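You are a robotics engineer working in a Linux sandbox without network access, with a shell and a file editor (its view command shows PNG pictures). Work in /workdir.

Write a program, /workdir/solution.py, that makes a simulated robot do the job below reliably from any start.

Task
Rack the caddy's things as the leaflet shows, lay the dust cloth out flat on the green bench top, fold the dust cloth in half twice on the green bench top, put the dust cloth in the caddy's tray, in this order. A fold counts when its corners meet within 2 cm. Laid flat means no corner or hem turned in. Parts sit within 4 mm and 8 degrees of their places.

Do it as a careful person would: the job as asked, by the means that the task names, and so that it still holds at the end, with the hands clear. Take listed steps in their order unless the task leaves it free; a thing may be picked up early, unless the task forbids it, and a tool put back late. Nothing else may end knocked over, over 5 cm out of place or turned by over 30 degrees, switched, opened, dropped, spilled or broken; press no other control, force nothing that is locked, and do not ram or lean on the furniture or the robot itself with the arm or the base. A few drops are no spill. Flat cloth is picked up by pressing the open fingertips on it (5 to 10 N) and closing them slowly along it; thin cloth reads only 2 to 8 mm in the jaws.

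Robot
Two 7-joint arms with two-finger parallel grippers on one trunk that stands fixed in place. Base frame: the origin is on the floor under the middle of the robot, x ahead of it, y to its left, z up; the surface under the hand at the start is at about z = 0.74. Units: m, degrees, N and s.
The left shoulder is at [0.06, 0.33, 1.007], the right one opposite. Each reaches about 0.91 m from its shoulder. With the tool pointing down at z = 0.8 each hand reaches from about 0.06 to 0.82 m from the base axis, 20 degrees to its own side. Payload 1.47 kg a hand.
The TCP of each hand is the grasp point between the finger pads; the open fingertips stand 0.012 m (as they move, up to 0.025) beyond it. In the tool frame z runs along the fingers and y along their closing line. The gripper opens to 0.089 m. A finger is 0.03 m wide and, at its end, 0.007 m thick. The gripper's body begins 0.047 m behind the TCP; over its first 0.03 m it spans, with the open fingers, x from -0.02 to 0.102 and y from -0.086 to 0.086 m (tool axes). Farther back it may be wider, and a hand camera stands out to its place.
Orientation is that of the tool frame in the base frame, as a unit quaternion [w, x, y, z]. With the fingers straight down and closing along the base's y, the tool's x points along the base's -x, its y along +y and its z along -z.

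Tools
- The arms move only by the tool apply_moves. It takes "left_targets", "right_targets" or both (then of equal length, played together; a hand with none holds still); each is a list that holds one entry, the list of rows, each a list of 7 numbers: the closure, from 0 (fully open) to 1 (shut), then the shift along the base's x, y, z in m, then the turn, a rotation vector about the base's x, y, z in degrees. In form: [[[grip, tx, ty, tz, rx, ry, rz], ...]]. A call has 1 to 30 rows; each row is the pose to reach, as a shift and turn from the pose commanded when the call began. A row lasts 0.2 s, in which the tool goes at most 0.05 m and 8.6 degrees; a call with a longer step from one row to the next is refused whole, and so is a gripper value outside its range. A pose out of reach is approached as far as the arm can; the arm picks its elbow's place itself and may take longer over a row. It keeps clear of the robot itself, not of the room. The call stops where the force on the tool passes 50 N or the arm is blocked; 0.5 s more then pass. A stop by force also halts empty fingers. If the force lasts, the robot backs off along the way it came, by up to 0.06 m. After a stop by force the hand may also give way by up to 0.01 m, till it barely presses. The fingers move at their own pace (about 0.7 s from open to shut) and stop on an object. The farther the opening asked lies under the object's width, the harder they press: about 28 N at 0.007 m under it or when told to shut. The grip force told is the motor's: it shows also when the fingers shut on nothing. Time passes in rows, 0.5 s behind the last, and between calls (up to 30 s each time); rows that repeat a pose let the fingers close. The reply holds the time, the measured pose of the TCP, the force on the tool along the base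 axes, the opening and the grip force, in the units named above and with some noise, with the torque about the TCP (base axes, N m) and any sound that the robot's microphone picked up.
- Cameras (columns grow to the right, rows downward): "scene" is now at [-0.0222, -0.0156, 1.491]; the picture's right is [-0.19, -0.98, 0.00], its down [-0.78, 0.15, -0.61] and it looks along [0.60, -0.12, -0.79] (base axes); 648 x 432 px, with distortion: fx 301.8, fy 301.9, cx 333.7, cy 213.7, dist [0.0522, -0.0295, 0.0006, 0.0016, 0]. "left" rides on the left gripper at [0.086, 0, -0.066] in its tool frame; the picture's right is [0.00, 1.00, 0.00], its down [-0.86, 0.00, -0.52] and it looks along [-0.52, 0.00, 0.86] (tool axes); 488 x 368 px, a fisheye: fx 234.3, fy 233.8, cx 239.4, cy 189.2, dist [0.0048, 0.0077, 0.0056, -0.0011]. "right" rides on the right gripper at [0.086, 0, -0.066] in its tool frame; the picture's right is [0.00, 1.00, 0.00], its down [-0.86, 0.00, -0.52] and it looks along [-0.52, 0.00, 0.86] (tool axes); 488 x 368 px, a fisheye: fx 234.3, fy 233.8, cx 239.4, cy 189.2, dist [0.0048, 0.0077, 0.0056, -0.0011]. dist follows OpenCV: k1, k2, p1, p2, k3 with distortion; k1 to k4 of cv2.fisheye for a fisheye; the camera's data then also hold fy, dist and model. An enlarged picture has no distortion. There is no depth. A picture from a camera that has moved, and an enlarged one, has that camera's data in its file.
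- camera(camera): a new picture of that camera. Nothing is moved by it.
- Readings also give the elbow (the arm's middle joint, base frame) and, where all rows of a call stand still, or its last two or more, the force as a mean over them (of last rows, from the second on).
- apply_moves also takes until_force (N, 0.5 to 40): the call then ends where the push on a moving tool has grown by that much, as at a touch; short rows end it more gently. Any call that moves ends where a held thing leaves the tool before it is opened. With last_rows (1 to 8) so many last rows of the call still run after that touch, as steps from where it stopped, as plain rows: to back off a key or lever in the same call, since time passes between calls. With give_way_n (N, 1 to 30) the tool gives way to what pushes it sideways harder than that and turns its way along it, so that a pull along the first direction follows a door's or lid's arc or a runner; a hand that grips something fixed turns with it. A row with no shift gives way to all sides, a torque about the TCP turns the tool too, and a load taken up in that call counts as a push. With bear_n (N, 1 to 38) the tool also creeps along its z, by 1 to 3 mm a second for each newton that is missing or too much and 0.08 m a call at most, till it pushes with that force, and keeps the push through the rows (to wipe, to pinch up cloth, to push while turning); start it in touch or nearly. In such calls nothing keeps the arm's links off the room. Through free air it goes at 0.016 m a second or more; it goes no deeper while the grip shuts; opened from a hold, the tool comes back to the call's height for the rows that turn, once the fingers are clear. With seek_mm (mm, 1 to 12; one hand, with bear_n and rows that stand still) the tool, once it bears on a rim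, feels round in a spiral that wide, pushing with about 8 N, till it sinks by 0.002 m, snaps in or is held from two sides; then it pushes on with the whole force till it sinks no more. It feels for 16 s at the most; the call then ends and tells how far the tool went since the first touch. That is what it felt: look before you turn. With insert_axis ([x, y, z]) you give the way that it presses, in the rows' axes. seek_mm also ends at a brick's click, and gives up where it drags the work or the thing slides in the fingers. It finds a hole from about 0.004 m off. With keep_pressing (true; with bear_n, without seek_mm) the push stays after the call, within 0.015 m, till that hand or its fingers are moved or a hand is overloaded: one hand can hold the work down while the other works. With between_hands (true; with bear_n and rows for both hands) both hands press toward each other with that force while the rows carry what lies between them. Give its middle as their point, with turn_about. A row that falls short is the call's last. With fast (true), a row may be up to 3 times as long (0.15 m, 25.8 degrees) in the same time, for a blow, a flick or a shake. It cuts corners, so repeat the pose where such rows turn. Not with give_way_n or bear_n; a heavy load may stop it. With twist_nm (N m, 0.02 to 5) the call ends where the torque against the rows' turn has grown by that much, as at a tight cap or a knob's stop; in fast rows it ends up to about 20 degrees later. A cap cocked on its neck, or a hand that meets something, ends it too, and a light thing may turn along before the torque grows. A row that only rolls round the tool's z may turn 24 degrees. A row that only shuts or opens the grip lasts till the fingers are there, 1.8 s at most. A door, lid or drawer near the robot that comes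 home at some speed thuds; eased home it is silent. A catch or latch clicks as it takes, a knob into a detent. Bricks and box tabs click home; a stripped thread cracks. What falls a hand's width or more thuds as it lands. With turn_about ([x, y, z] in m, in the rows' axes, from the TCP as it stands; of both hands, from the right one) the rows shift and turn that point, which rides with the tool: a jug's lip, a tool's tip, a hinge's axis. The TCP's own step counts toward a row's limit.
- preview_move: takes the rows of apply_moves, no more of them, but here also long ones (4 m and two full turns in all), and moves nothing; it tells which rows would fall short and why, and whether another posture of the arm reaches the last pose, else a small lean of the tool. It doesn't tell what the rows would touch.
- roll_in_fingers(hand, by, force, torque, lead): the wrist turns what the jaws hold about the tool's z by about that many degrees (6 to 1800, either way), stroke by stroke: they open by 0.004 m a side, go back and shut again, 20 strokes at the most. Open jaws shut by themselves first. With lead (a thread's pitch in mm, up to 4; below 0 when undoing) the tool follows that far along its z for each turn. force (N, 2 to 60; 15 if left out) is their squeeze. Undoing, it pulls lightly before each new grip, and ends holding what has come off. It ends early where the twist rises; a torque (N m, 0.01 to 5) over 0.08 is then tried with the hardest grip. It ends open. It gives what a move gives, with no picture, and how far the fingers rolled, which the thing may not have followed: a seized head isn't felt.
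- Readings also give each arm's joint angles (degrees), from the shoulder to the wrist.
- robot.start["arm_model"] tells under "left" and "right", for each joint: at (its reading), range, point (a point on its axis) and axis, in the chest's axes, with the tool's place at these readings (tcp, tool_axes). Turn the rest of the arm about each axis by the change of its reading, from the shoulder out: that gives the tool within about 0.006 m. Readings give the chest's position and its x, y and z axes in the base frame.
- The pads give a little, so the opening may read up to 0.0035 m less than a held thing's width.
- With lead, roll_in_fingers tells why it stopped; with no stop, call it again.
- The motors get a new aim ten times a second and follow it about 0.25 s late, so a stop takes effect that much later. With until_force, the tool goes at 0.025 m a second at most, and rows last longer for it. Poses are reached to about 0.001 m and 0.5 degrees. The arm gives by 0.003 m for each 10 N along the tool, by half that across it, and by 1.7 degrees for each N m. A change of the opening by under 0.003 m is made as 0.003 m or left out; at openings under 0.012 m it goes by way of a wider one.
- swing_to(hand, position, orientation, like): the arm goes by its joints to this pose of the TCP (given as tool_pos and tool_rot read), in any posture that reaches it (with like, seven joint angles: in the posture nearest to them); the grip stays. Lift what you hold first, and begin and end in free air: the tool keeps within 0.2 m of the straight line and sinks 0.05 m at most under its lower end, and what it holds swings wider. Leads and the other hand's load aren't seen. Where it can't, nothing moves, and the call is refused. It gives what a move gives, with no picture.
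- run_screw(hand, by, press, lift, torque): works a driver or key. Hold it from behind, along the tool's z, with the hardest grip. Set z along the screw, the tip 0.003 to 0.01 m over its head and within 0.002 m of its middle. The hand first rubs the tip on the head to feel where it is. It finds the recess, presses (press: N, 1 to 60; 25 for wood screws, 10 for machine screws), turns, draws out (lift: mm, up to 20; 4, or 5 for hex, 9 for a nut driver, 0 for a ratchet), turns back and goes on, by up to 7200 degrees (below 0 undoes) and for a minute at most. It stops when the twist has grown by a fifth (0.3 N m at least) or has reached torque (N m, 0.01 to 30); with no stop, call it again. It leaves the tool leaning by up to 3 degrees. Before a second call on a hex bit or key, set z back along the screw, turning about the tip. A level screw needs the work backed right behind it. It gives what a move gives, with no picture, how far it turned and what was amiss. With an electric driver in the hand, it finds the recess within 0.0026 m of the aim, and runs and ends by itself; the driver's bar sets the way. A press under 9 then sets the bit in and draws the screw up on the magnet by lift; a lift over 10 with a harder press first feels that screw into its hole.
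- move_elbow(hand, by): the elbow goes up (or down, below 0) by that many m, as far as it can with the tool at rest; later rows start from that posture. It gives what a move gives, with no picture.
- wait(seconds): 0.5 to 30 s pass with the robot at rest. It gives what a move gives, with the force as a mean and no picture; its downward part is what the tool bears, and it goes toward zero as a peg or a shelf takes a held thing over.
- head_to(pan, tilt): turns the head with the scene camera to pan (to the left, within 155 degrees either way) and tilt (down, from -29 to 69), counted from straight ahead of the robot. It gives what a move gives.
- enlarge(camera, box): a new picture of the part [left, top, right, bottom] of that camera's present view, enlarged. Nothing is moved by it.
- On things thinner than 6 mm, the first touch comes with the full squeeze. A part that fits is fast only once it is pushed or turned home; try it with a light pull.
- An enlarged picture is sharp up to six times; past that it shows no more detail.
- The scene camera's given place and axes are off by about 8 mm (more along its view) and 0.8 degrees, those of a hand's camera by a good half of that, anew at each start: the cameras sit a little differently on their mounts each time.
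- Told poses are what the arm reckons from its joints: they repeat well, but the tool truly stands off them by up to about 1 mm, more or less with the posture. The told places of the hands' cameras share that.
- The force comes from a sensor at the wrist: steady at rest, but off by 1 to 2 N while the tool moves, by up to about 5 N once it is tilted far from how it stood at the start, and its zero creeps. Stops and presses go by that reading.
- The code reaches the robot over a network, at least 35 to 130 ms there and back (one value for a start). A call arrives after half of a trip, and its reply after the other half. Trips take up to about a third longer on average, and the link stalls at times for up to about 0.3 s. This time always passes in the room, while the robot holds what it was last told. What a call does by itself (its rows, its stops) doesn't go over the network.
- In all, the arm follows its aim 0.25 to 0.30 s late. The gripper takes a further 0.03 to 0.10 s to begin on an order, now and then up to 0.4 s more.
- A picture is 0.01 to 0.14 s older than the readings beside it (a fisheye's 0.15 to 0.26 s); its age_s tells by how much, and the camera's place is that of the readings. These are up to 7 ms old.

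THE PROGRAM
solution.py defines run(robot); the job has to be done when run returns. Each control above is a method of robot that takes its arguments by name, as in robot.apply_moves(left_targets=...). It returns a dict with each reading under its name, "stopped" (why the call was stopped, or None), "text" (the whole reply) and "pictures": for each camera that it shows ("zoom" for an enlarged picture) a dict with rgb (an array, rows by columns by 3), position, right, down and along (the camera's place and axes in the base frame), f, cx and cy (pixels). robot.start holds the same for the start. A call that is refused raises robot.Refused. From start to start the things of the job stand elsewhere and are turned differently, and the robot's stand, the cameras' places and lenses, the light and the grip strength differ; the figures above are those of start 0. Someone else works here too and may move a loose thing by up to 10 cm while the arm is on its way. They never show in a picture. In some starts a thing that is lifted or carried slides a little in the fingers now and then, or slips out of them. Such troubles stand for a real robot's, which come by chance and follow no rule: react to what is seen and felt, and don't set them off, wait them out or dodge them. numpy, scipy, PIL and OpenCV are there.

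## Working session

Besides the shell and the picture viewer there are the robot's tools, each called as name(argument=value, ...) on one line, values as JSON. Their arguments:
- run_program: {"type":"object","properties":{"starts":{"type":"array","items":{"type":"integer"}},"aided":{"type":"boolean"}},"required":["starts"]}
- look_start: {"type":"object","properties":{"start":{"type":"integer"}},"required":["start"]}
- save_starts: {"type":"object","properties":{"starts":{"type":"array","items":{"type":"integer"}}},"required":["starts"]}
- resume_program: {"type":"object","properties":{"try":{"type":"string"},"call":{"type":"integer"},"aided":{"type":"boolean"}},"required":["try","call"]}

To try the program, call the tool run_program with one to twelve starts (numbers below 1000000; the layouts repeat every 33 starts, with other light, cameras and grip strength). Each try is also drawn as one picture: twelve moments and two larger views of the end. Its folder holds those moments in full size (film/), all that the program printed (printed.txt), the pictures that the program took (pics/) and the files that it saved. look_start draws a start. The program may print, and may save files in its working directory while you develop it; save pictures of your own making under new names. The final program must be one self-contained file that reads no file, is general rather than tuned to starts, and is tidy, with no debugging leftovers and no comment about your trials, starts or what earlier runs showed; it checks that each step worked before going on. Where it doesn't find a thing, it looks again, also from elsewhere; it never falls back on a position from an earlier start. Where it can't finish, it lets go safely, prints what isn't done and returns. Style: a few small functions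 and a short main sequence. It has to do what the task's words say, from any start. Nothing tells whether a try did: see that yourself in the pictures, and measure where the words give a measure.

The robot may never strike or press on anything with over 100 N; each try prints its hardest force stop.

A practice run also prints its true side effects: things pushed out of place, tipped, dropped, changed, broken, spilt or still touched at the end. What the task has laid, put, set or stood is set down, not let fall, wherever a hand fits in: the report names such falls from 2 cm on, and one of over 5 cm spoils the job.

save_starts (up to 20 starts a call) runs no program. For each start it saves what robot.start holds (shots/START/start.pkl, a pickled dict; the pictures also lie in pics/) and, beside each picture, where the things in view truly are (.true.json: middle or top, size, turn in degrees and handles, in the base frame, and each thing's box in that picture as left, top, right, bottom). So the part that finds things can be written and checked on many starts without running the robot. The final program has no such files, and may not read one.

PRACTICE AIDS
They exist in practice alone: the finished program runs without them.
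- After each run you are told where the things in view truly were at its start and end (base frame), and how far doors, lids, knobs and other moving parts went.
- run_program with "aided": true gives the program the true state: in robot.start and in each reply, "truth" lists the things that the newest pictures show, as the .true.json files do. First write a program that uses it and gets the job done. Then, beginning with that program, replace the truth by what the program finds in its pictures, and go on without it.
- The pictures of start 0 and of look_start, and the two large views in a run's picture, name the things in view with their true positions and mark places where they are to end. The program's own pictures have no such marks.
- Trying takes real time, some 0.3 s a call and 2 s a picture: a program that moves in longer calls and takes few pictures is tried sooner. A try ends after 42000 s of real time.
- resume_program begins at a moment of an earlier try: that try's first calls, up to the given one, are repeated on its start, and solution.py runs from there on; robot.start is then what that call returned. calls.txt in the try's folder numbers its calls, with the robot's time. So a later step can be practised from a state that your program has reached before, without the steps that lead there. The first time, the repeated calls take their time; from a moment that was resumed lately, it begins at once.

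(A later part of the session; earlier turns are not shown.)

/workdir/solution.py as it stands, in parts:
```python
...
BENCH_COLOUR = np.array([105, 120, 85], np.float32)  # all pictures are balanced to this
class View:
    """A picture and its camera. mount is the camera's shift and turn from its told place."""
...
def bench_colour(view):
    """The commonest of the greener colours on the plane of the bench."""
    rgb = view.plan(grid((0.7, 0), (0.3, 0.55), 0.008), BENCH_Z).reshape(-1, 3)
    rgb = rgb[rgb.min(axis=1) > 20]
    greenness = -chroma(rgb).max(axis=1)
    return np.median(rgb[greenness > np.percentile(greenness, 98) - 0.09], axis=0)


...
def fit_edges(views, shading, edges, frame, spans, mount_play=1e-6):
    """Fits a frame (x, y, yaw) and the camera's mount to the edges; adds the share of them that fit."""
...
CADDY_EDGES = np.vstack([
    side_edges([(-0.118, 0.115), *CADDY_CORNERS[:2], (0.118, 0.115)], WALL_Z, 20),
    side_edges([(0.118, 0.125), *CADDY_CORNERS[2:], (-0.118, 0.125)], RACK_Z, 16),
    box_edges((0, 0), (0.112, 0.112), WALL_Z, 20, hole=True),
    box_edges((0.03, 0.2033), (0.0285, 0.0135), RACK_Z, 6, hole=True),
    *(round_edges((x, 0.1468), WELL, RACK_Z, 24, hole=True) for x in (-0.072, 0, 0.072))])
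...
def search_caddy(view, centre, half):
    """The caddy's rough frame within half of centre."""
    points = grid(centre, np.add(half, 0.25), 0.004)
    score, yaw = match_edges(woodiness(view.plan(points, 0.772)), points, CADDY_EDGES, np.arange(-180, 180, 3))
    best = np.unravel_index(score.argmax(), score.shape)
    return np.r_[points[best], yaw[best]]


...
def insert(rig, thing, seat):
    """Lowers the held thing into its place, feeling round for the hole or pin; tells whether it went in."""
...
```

run_program(starts=[683,684,685,686,687,688,689,690,691,693,694,695])

```text
start 683: the program ran to its end; ended at 576 s after 296 calls; force stops 0; side effects: none; picture: runs/060_start683/film.png
truly, at the start (base frame, m): blue tester pot middle [0.721, -0.531, 0.774], turned 70.0 degrees; green tester pot middle [0.584, -0.481, 0.774], turned 70.0 degrees; red tester pot middle [0.634, -0.344, 0.774], turned 70.0 degrees; roller sleeve middle [0.702, -0.369, 0.796], turned -20.0 degrees; roller sleeve middle [0.771, -0.394, 0.796], turned -20.0 degrees; yellow edging tape middle [0.64, -0.424, 0.758], turned -20.0 degrees; purple edging tape middle [0.715, -0.451, 0.758], turned -20.0 degrees; sanding sponge middle [0.653, -0.506, 0.783], turned -110.0 degrees; dust cloth middle [0.64, 0.154, 0.757], its own corners [[0.772, 0.237, 0.745], [0.564, 0.274, 0.745], [0.498, 0.081, 0.755], [0.721, 0.034, 0.745]], 43% lying open; green bench top top [0.771, -0.12, 0.74], turned -90.0 degrees; caddy's tray top [0.678, -0.438, 0.746], turned -20.0 degrees; cloth tray middle [0.64, 0.151, 0.748], turned -101.0 degrees; paint caddy middle [0.697, -0.384, 0.775], turned -20.0 degrees
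truly, at the end (base frame, m): blue tester pot middle [0.654, -0.276, 0.774], turned -20.0 degrees; green tester pot middle [0.722, -0.3, 0.774], turned -13.0 degrees; red tester pot middle [0.792, -0.325, 0.774], turned 76.0 degrees; roller sleeve middle [0.657, -0.217, 0.816], turned -19.0 degrees; roller sleeve middle [0.827, -0.277, 0.816], turned -15.0 degrees; yellow edging tape middle [0.708, -0.235, 0.778], turned 27.0 degrees; purple edging tape middle [0.708, -0.235, 0.802], turned 3.0 degrees; sanding sponge middle [0.769, -0.257, 0.783], turned -19.0 degrees; dust cloth middle [0.678, -0.423, 0.755], its own corners [[0.62, -0.333, 0.747], [0.619, -0.341, 0.749], [0.616, -0.34, 0.75], [0.628, -0.338, 0.753]], 24% lying open; green bench top top [0.771, -0.12, 0.74], turned -90.0 degrees; caddy's tray top [0.674, -0.438, 0.746], turned -19.0 degrees

start 684: the program ran to its end; ended at 505 s after 253 calls; force stops 0; side effects: none; picture: runs/060_start684/film.png
truly, at the start (base frame, m): blue tester pot middle [0.62, -0.74, 0.774], turned 59.0 degrees; green tester pot middle [0.495, -0.665, 0.774], turned 59.0 degrees; red tester pot middle [0.57, -0.54, 0.774], turned 59.0 degrees; roller sleeve middle [0.632, -0.577, 0.796], turned -31.0 degrees; roller sleeve middle [0.695, -0.614, 0.796], turned -31.0 degrees; yellow edging tape middle [0.561, -0.619, 0.758], turned -31.0 degrees; purple edging tape middle [0.629, -0.66, 0.758], turned -31.0 degrees; sanding sponge middle [0.558, -0.702, 0.783], turned -121.0 degrees; dust cloth middle [0.733, 0.254, 0.757], its own corners [[0.849, 0.359, 0.745], [0.639, 0.36, 0.745], [0.605, 0.159, 0.755], [0.833, 0.15, 0.745]], 42% lying open; green bench top top [0.771, -0.12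, 0.74], turned -90.0 degrees; caddy's tray top [0.595, -0.64, 0.746], turned -31.0 degrees
truly, at the end (base frame, m): blue tester pot middle [0.603, -0.479, 0.774], turned -29.0 degrees; green tester pot middle [0.665, -0.516, 0.774], turned -19.0 degrees; red tester pot middle [0.727, -0.552, 0.774], turned 29.0 degrees; roller sleeve middle [0.617, -0.421, 0.816], turned -31.0 degrees; roller sleeve middle [0.772, -0.513, 0.816], turned -30.0 degrees; yellow edging tape middle [0.663, -0.448, 0.778], turned 19.0 degrees; purple edging tape middle [0.663, -0.448, 0.802], turned -14.0 degrees; sanding sponge middle [0.72, -0.48, 0.783], turned -31.0 degrees; dust cloth middle [0.596, -0.63, 0.754], its own corners [[0.56, -0.527, 0.747], [0.556, -0.536, 0.749], [0.558, -0.534, 0.75], [0.561, -0.531, 0.752]], 25% lying open; green bench top top [0.771, -0.12, 0.74], turned -90.0 degrees; caddy's tray top [0.591, -0.642, 0.746], turned -31.0 degrees

start 685: the program ran to its end; ended at 592 s after 296 calls; force stops 0; side effects: none; picture: runs/060_start685/film.png
truly, at the start (base frame, m): blue tester pot middle [0.608, -0.199, 0.774], turned -99.0 degrees; green tester pot middle [0.753, -0.222, 0.774], turned -99.0 degrees; red tester pot middle [0.73, -0.366, 0.774], turned -99.0 degrees; roller sleeve middle [0.658, -0.355, 0.796], turned 171.0 degrees; roller sleeve middle [0.586, -0.343, 0.796], turned 171.0 degrees; yellow edging tape middle [0.709, -0.289, 0.758], turned 171.0 degrees; purple edging tape middle [0.629, -0.276, 0.758], turned 171.0 degrees; sanding sponge middle [0.68, -0.21, 0.783], turned 81.0 degrees; dust cloth middle [0.714, 0.413, 0.757], its own corners [[0.841, 0.505, 0.745], [0.631, 0.528, 0.745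], [0.577, 0.331, 0.755], [0.802, 0.299, 0.745]], 43% lying open; green bench top top [0.821, 0.03, 0.74], turned -90.0 degrees; caddy's tray top [0.669, -0.282, 0.746], turned 171.0 degrees; cloth tray middle [0.714, 0.41, 0.748], turned -97.0 degrees
truly, at the end (base frame, m): blue tester pot middle [0.715, -0.443, 0.774], turned -9.0 degrees; green tester pot middle [0.645, -0.431, 0.774], turned -16.0 degrees; red tester pot middle [0.575, -0.421, 0.774], turned -51.0 degrees; roller sleeve middle [0.548, -0.473, 0.816], turned 173.0 degrees; roller sleeve middle [0.725, -0.5, 0.816], turned 173.0 degrees; yellow edging tape middle [0.671, -0.493, 0.778], turned 142.0 degrees; purple edging tape middle [0.671, -0.493, 0.802], turned 164.0 degrees; sanding sponge middle [0.608, -0.483, 0.783], turned -9.0 degrees; dust cloth middle [0.674, -0.272, 0.756], its own corners [[0.596, -0.195, 0.747], [0.598, -0.206, 0.749], [0.598, -0.204, 0.75], [0.608, -0.2, 0.751]], 22% lying open; green bench top top [0.821, 0.03, 0.74], turned -90.0 degrees; caddy's tray top [0.667, -0.285, 0.746], turned 171.0 degrees

start 686: the program ran to its end; ended at 528 s after 276 calls; force stops 0; side effects: none; picture: runs/060_start686/film.png
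truly, at the start (base frame, m): blue tester pot middle [0.507, -0.251, 0.774], turned 4.0 degrees; green tester pot middle [0.496, -0.105, 0.774], turned 4.0 degrees; red tester pot middle [0.642, -0.095, 0.774], turned 4.0 degrees; roller sleeve middle [0.647, -0.168, 0.796], turned -86.0 degrees; roller sleeve middle [0.652, -0.24, 0.796], turned -86.0 degrees; yellow edging tape middle [0.571, -0.133, 0.758], turned -86.0 degrees; purple edging tape middle [0.577, -0.213, 0.758], turned -86.0 degrees; sanding sponge middle [0.501, -0.178, 0.783], turned -176.0 degrees; dust cloth middle [0.643, 0.312, 0.757], its own corners [[0.699, 0.457, 0.745], [0.51, 0.363, 0.745], [0.571, 0.168, 0.755], [0.778, 0.263, 0.745]], 43% lying open; green bench top top [0.721, 0.03, 0.74], turned -90.0 degrees; caddy's tray top [0.574, -0.173, 0.746], turned -86.0 degrees; paint caddy middle [0.631, -0.169, 0.775], turned -86.0 degrees; cloth tray middle [0.644, 0.31, 0.748], turned -65.0 degrees
truly, at the end (base frame, m): blue tester pot middle [0.714, -0.095, 0.774], turned 97.0 degrees; green tester pot middle [0.718, -0.167, 0.774], turned 82.0 degrees; red tester pot middle [0.721, -0.239, 0.774], turned 45.0 degrees; roller sleeve middle [0.778, -0.254, 0.816], turned -84.0 degrees; roller sleeve middle [0.77, -0.074, 0.816], turned -82.0 degrees; yellow edging tape middle [0.773, -0.129, 0.778], turned -111.0 degrees; purple edging tape middle [0.773, -0.129, 0.802], turned -95.0 degrees; sanding sponge middle [0.777, -0.195, 0.783], turned -87.0 degrees; dust cloth middle [0.568, -0.168, 0.755], its own corners [[0.478, -0.106, 0.747], [0.484, -0.104, 0.749], [0.489, -0.081, 0.747], [0.511, -0.106, 0.769]], 24% lying open; green bench top top [0.721, 0.03, 0.74], turned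 -90.0 degrees; caddy's tray top [0.571, -0.173, 0.746], turned -87.0 degrees

start 687: the program ran to its end; ended at 533 s after 264 calls; force stops 0; side effects: none; picture: runs/060_start687/film.png
truly, at the start (base frame, m): blue tester pot middle [0.552, -0.232, 0.774], turned -120.0 degrees; green tester pot middle [0.679, -0.304, 0.774], turned -120.0 degrees; red tester pot middle [0.607, -0.431, 0.774], turned -120.0 degrees; roller sleeve middle [0.543, -0.395, 0.796], turned 150.0 degrees; roller sleeve middle [0.48, -0.359, 0.796], turned 150.0 degrees; yellow edging tape middle [0.614, -0.351, 0.758], turned 150.0 degrees; purple edging tape middle [0.544, -0.312, 0.758], turned 150.0 degrees; sanding sponge middle [0.615, -0.268, 0.783], turned 60.0 degrees; dust cloth middle [0.653, 0.313, 0.757], its own corners [[0.779, 0.406, 0.745], [0.569, 0.428, 0.745], [0.516, 0.231, 0.755], [0.742, 0.2, 0.745]], 43% lying open; green bench top top [0.671, -0.02, 0.74], turned -90.0 degrees; caddy's tray top [0.579, -0.331, 0.746], turned 150.0 degrees; paint caddy middle [0.551, -0.381, 0.775], turned 150.0 degrees
truly, at the end (base frame, m): blue tester pot middle [0.571, -0.499, 0.774], turned -32.0 degrees; green tester pot middle [0.508, -0.463, 0.774], turned -37.0 degrees; red tester pot middle [0.446, -0.427, 0.774], turned -78.0 degrees; roller sleeve middle [0.403, -0.465, 0.816], turned 151.0 degrees; roller sleeve middle [0.558, -0.556, 0.816], turned 149.0 degrees; yellow edging tape middle [0.511, -0.53, 0.778], turned 124.0 degrees; purple edging tape middle [0.511, -0.53, 0.802], turned 146.0 degrees; sanding sponge middle [0.454, -0.497, 0.783], turned 150.0 degrees; dust cloth middle [0.585, -0.321, 0.755], its own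 corners [[0.549, -0.219, 0.747], [0.544, -0.229, 0.749], [0.545, -0.226, 0.75], [0.552, -0.225, 0.755]], 24% lying open; green bench top top [0.671, -0.02, 0.74], turned -90.0 degrees; caddy's tray top [0.582, -0.334, 0.746], turned 150.0 degrees

start 688: the program ran to its end; ended at 524 s after 273 calls; force stops 0; side effects: none; picture: runs/060_start688/film.png
truly, at the start (base frame, m): blue tester pot middle [0.708, -0.55, 0.774], turned 101.0 degrees; green tester pot middle [0.565, -0.579, 0.774], turned 101.0 degrees; red tester pot middle [0.536, -0.435, 0.774], turned 101.0 degrees; roller sleeve middle [0.608, -0.421, 0.796], turned 11.0 degrees; roller sleeve middle [0.68, -0.407, 0.796], turned 11.0 degrees; yellow edging tape middle [0.583, -0.501, 0.758], turned 11.0 degrees; purple edging tape middle [0.662, -0.485, 0.758], turned 11.0 degrees; sanding sponge middle [0.637, -0.564, 0.783], turned -79.0 degrees; dust cloth middle [0.626, 0.422, 0.757], its own corners [[0.735, 0.534, 0.745], [0.525, 0.522, 0.745], [0.504, 0.319, 0.755], [0.732, 0.325, 0.745]], 43% lying open; green bench top top [0.721, 0.08, 0.74], turned -90.0 degrees; caddy's tray top [0.622, -0.493, 0.746], turned 11.0 degrees; leaflet middle [0.828, 0.054, 0.873], turned -102.0 degrees
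truly, at the end (base frame, m): blue tester pot middle [0.524, -0.363, 0.774], turned 12.0 degrees; green tester pot middle [0.594, -0.348, 0.774], turned 23.0 degrees; red tester pot middle [0.664, -0.336, 0.774], turned 78.0 degrees; roller sleeve middle [0.494, -0.31, 0.816], turned 13.0 degrees; roller sleeve middle [0.671, -0.277, 0.816], turned 17.0 degrees; yellow edging tape middle [0.548, -0.3, 0.778], turned 67.0 degrees; purple edging tape middle [0.548, -0.3, 0.802], turned 7.0 degrees; sanding sponge middle [0.613, -0.287, 0.783], turned -169.0 degrees; dust cloth middle [0.617, -0.487, 0.754], its own corners [[0.532, -0.428, 0.747], [0.531, -0.437, 0.749], [0.523, -0.445, 0.751], [0.526, -0.437, 0.752]], 25% lying open; green bench top top [0.721, 0.08, 0.74], turned -90.0 degrees; caddy's tray top [0.622, -0.493, 0.746], turned 11.0 degrees

start 689: the program ran to its end; ended at 549 s after 279 calls; force stops 0; side effects: none; picture: runs/060_start689/film.png
truly, at the start (base frame, m): blue tester pot middle [0.651, -0.517, 0.774], turned 36.0 degrees; green tester pot middle [0.566, -0.399, 0.774], turned 36.0 degrees; red tester pot middle [0.684, -0.313, 0.774], turned 36.0 degrees; roller sleeve middle [0.727, -0.373, 0.796], turned -54.0 degrees; roller sleeve middle [0.77, -0.432, 0.796], turned -54.0 degrees; yellow edging tape middle [0.644, -0.383, 0.758], turned -54.0 degrees; purple edging tape middle [0.691, -0.448, 0.758], turned -54.0 degrees; sanding sponge middle [0.608, -0.458, 0.783], turned -144.0 degrees; dust cloth middle [0.658, 0.351, 0.757], its own corners [[0.757, 0.471, 0.745], [0.549, 0.441, 0.745], [0.545, 0.237, 0.755], [0.772, 0.262, 0.745]], 43% lying open; green bench top top [0.821, 0.03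, 0.74], turned -90.0 degrees; caddy's tray top [0.668, -0.415, 0.746], turned -54.0 degrees; paint caddy middle [0.714, -0.382, 0.775], turned -54.0 degrees
truly, at the end (base frame, m): blue tester pot middle [0.743, -0.267, 0.774], turned -47.0 degrees; green tester pot middle [0.784, -0.326, 0.774], turned -41.0 degrees; red tester pot middle [0.826, -0.385, 0.774], turned 10.0 degrees; roller sleeve middle [0.778, -0.22, 0.816], turned -48.0 degrees; roller sleeve middle [0.883, -0.367, 0.816], turned -43.0 degrees; yellow edging tape middle [0.81, -0.264, 0.778], turned -1.0 degrees; purple edging tape middle [0.81, -0.264, 0.802], turned -47.0 degrees; sanding sponge middle [0.847, -0.317, 0.783], turned -55.0 degrees; dust cloth middle [0.673, -0.375, 0.758], its own corners [[0.667, -0.274, 0.757], [0.659, -0.28, 0.757], [0.671, -0.278, 0.754], [0.678, -0.278, 0.753]], 22% lying open; green bench top top [0.821, 0.03, 0.74], turned -90.0 degrees; caddy's tray top [0.666, -0.411, 0.746], turned -55.0 degrees

start 690: the program ran to its end; ended at 530 s after 273 calls; force stops 0; side effects: none; picture: runs/060_start690/film.png
truly, at the start (base frame, m): blue tester pot middle [0.819, -0.494, 0.774], turned 131.0 degrees; green tester pot middle [0.709, -0.59, 0.774], turned 131.0 degrees; red tester pot middle [0.613, -0.48, 0.774], turned 131.0 degrees; roller sleeve middle [0.667, -0.432, 0.796], turned 41.0 degrees; roller sleeve middle [0.722, -0.384, 0.796], turned 41.0 degrees; yellow edging tape middle [0.685, -0.513, 0.758], turned 41.0 degrees; purple edging tape middle [0.746, -0.46, 0.758], turned 41.0 degrees; sanding sponge middle [0.764, -0.542, 0.783], turned -49.0 degrees; dust cloth middle [0.573, 0.283, 0.757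], its own corners [[0.652, 0.417, 0.745], [0.451, 0.356, 0.745], [0.479, 0.154, 0.755], [0.698, 0.213, 0.745]], 43% lying open; green bench top top [0.671, 0.03, 0.74], turned -90.0 degrees; caddy's tray top [0.716, -0.487, 0.746], turned 41.0 degrees; cloth tray middle [0.574, 0.281, 0.748], turned -74.0 degrees
truly, at the end (base frame, m): blue tester pot middle [0.562, -0.423, 0.774], turned 43.0 degrees; green tester pot middle [0.617, -0.377, 0.774], turned 52.0 degrees; red tester pot middle [0.672, -0.329, 0.774], turned 104.0 degrees; roller sleeve middle [0.513, -0.392, 0.816], turned 37.0 degrees; roller sleeve middle [0.649, -0.275, 0.816], turned 39.0 degrees; yellow edging tape middle [0.553, -0.357, 0.778], turned 89.0 degrees; purple edging tape middle [0.553, -0.357, 0.802], turned 63.0 degrees; sanding sponge middle [0.603, -0.314, 0.783], turned -138.0 degrees; dust cloth middle [0.704, -0.483, 0.754], its own corners [[0.598, -0.478, 0.747], [0.605, -0.485, 0.749], [0.6, -0.493, 0.752], [0.602, -0.486, 0.753]], 25% lying open; green bench top top [0.671, 0.03, 0.74], turned -90.0 degrees; caddy's tray top [0.713, -0.488, 0.746], turned 40.0 degrees

start 691: the program ran to its end; ended at 565 s after 283 calls; force stops 0; side effects: none; picture: runs/060_start691/film.png
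truly, at the start (base frame, m): blue tester pot middle [0.532, -0.045, 0.774], turned -59.0 degrees; green tester pot middle [0.657, 0.03, 0.774], turned -59.0 degrees; red tester pot middle [0.733, -0.095, 0.774], turned -59.0 degrees; roller sleeve middle [0.67, -0.132, 0.796], turned -149.0 degrees; roller sleeve middle [0.608, -0.17, 0.796], turned -149.0 degrees; yellow edging tape middle [0.667, -0.049, 0.758], turned -149.0 degrees; purple edging tape middle [0.598, -0.091, 0.758], turned -149.0 degrees; sanding sponge middle [0.595, -0.008, 0.783], turned 121.0 degrees; dust cloth middle [0.641, 0.324, 0.757], its own corners [[0.728, 0.454, 0.745], [0.523, 0.403, 0.745], [0.54, 0.2, 0.755], [0.763, 0.247, 0.745]], 43% lying open; green bench top top [0.771, 0.03, 0.74], turned -90.0 degrees; caddy's tray top [0.632, -0.07, 0.746], turned -149.0 degrees; cloth tray middle [0.642, 0.322, 0.748], turned -77.0 degrees
truly, at the end (base frame, m): blue tester pot middle [0.768, -0.163, 0.774], turned 28.0 degrees; green tester pot middle [0.706, -0.2, 0.774], turned 15.0 degrees; red tester pot middle [0.645, -0.237, 0.774], turned -7.0 degrees; roller sleeve middle [0.657, -0.293, 0.816], turned -151.0 degrees; roller sleeve middle [0.812, -0.201, 0.816], turned -148.0 degrees; yellow edging tape middle [0.766, -0.23, 0.778], turned 180.0 degrees; purple edging tape middle [0.766, -0.23, 0.802], turned -160.0 degrees; sanding sponge middle [0.709, -0.265, 0.783], turned 31.0 degrees; dust cloth middle [0.645, -0.06, 0.752], its own corners [[0.677, 0.05, 0.747], [0.668, 0.046, 0.749], [0.67, 0.055, 0.75], [0.672, 0.044, 0.753]], 27% lying open; green bench top top [0.771, 0.03, 0.74], turned -90.0 degrees; caddy's tray top [0.631, -0.073, 0.746], turned -149.0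 degrees

start 693: the program ran to its end; ended at 31 s after 18 calls; force stops 0; side effects: none; picture: runs/060_start693/film.png
truly, at the start (base frame, m): blue tester pot middle [0.452, -0.427, 0.774], turned -7.0 degrees; green tester pot middle [0.47, -0.282, 0.774], turned -7.0 degrees; red tester pot middle [0.615, -0.3, 0.774], turned -7.0 degrees; roller sleeve middle [0.606, -0.373, 0.796], turned -97.0 degrees; roller sleeve middle [0.597, -0.445, 0.796], turned -97.0 degrees; yellow edging tape middle [0.539, -0.324, 0.758], turned -97.0 degrees; purple edging tape middle [0.529, -0.403, 0.758], turned -97.0 degrees; sanding sponge middle [0.461, -0.355, 0.783], turned 173.0 degrees; dust cloth middle [0.606, 0.198, 0.757], its own corners [[0.7, 0.323, 0.745], [0.493, 0.284, 0.745], [0.498, 0.08, 0.755], [0.723, 0.114, 0.745]], 43% lying open; green bench top top [0.721, -0.12, 0.74], turned -90.0 degrees; caddy's tray top [0.534, -0.364, 0.746], turned -97.0 degrees; cloth tray middle [0.606, 0.196, 0.748], turned -81.0 degrees; paint caddy middle [0.59, -0.371, 0.775], turned -97.0 degrees
truly, at the end (base frame, m): blue tester pot middle [0.452, -0.427, 0.774], turned -7.0 degrees; green tester pot middle [0.47, -0.282, 0.774], turned -7.0 degrees; red tester pot middle [0.615, -0.3, 0.774], turned -7.0 degrees; roller sleeve middle [0.606, -0.373, 0.796], turned -97.0 degrees; roller sleeve middle [0.597, -0.445, 0.796], turned -97.0 degrees; yellow edging tape middle [0.539, -0.324, 0.758], turned -97.0 degrees; purple edging tape middle [0.529, -0.403, 0.758], turned -97.0 degrees; sanding sponge middle [0.461, -0.355, 0.783], turned 173.0 degrees; dust cloth middle [0.606, 0.198, 0.757], its own corners [[0.7, 0.323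, 0.745], [0.493, 0.284, 0.745], [0.498, 0.08, 0.755], [0.723, 0.114, 0.745]], 43% lying open; green bench top top [0.721, -0.12, 0.74], turned -90.0 degrees; caddy's tray top [0.534, -0.364, 0.746], turned -97.0 degrees
Stopped, because the caddy was not found. Not done: rack the things, lay the cloth flat, fold it twice, put it in the tray, slide the caddy back.

start 694: the program ran to its end; ended at 498 s after 241 calls; force stops 0; side effects: none; picture: runs/060_start694/film.png
truly, at the start (base frame, m): blue tester pot middle [0.573, -0.278, 0.774], turned -121.0 degrees; green tester pot middle [0.699, -0.352, 0.774], turned -121.0 degrees; red tester pot middle [0.625, -0.478, 0.774], turned -121.0 degrees; roller sleeve middle [0.562, -0.441, 0.796], turned 149.0 degrees; roller sleeve middle [0.499, -0.403, 0.796], turned 149.0 degrees; yellow edging tape middle [0.634, -0.398, 0.758], turned 149.0 degrees; purple edging tape middle [0.565, -0.357, 0.758], turned 149.0 degrees; sanding sponge middle [0.636, -0.315, 0.783], turned 59.0 degrees; dust cloth middle [0.593, 0.341, 0.757], its own corners [[0.716, 0.437, 0.745], [0.506, 0.453, 0.745], [0.458, 0.255, 0.755], [0.684, 0.23, 0.745]], 42% lying open; green bench top top [0.721, 0.03, 0.74], turned -90.0 degrees; caddy's tray top [0.599, -0.378, 0.746], turned 149.0 degrees; cloth tray middle [0.593, 0.339, 0.748], turned -96.0 degrees; paint caddy middle [0.57, -0.427, 0.775], turned 149.0 degrees
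truly, at the end (base frame, m): blue tester pot middle [0.587, -0.543, 0.774], turned -31.0 degrees; green tester pot middle [0.524, -0.506, 0.774], turned -41.0 degrees; red tester pot middle [0.463, -0.469, 0.774], turned -76.0 degrees; roller sleeve middle [0.418, -0.507, 0.816], turned 149.0 degrees; roller sleeve middle [0.573, -0.599, 0.816], turned 149.0 degrees; yellow edging tape middle [0.528, -0.573, 0.778], turned 122.0 degrees; purple edging tape middle [0.528, -0.572, 0.802], turned 144.0 degrees; sanding sponge middle [0.471, -0.539, 0.783], turned -30.0 degrees; dust cloth middle [0.604, -0.366, 0.755], its own corners [[0.571, -0.266, 0.747], [0.567, -0.274, 0.749], [0.562, -0.272, 0.75], [0.569, -0.27, 0.753]], 23% lying open; green bench top top [0.721, 0.03, 0.74], turned -90.0 degrees; caddy's tray top [0.599, -0.378, 0.746], turned 149.0 degrees

start 695: the program ran to its end; ended at 688 s after 348 calls; force stops 0; side effects: none; picture: runs/060_start695/film.png
truly, at the start (base frame, m): blue tester pot middle [0.77, -0.356, 0.774], turned 174.0 degrees; green tester pot middle [0.755, -0.501, 0.774], turned 174.0 degrees; red tester pot middle [0.61, -0.487, 0.774], turned 174.0 degrees; roller sleeve middle [0.617, -0.414, 0.796], turned 84.0 degrees; roller sleeve middle [0.625, -0.342, 0.796], turned 84.0 degrees; yellow edging tape middle [0.686, -0.461, 0.758], turned 84.0 degrees; purple edging tape middle [0.694, -0.382, 0.758], turned 84.0 degrees; sanding sponge middle [0.763, -0.429, 0.783], turned -6.0 degrees; dust cloth middle [0.575, 0.127, 0.757], its own corners [[0.709, 0.208, 0.745], [0.502, 0.249, 0.745], [0.431, 0.059, 0.755], [0.652, 0.006, 0.745]], 43% lying open; green bench top top [0.721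, -0.12, 0.74], turned -90.0 degrees; caddy's tray top [0.69, -0.421, 0.746], turned 84.0 degrees; cloth tray middle [0.575, 0.125, 0.748], turned -103.0 degrees
truly, at the end (base frame, m): blue tester pot middle [0.54, -0.483, 0.774], turned -93.0 degrees; green tester pot middle [0.545, -0.411, 0.774], turned -7.0 degrees; red tester pot middle [0.549, -0.339, 0.774], turned -131.0 degrees; roller sleeve middle [0.495, -0.316, 0.816], turned 89.0 degrees; roller sleeve middle [0.482, -0.496, 0.816], turned 86.0 degrees; yellow edging tape middle [0.486, -0.442, 0.778], turned 40.0 degrees; purple edging tape middle [0.486, -0.442, 0.802], turned 76.0 degrees; sanding sponge middle [0.492, -0.377, 0.783], turned 86.0 degrees; dust cloth middle [0.703, -0.426, 0.754], its own corners [[0.781, -0.349, 0.747], [0.77, -0.349, 0.749], [0.78, -0.343, 0.75], [0.776, -0.349, 0.753]], 25% lying open; green bench top top [0.721, -0.12, 0.74], turned -90.0 degrees; caddy's tray top [0.691, -0.421, 0.746], turned 86.0 degrees
```

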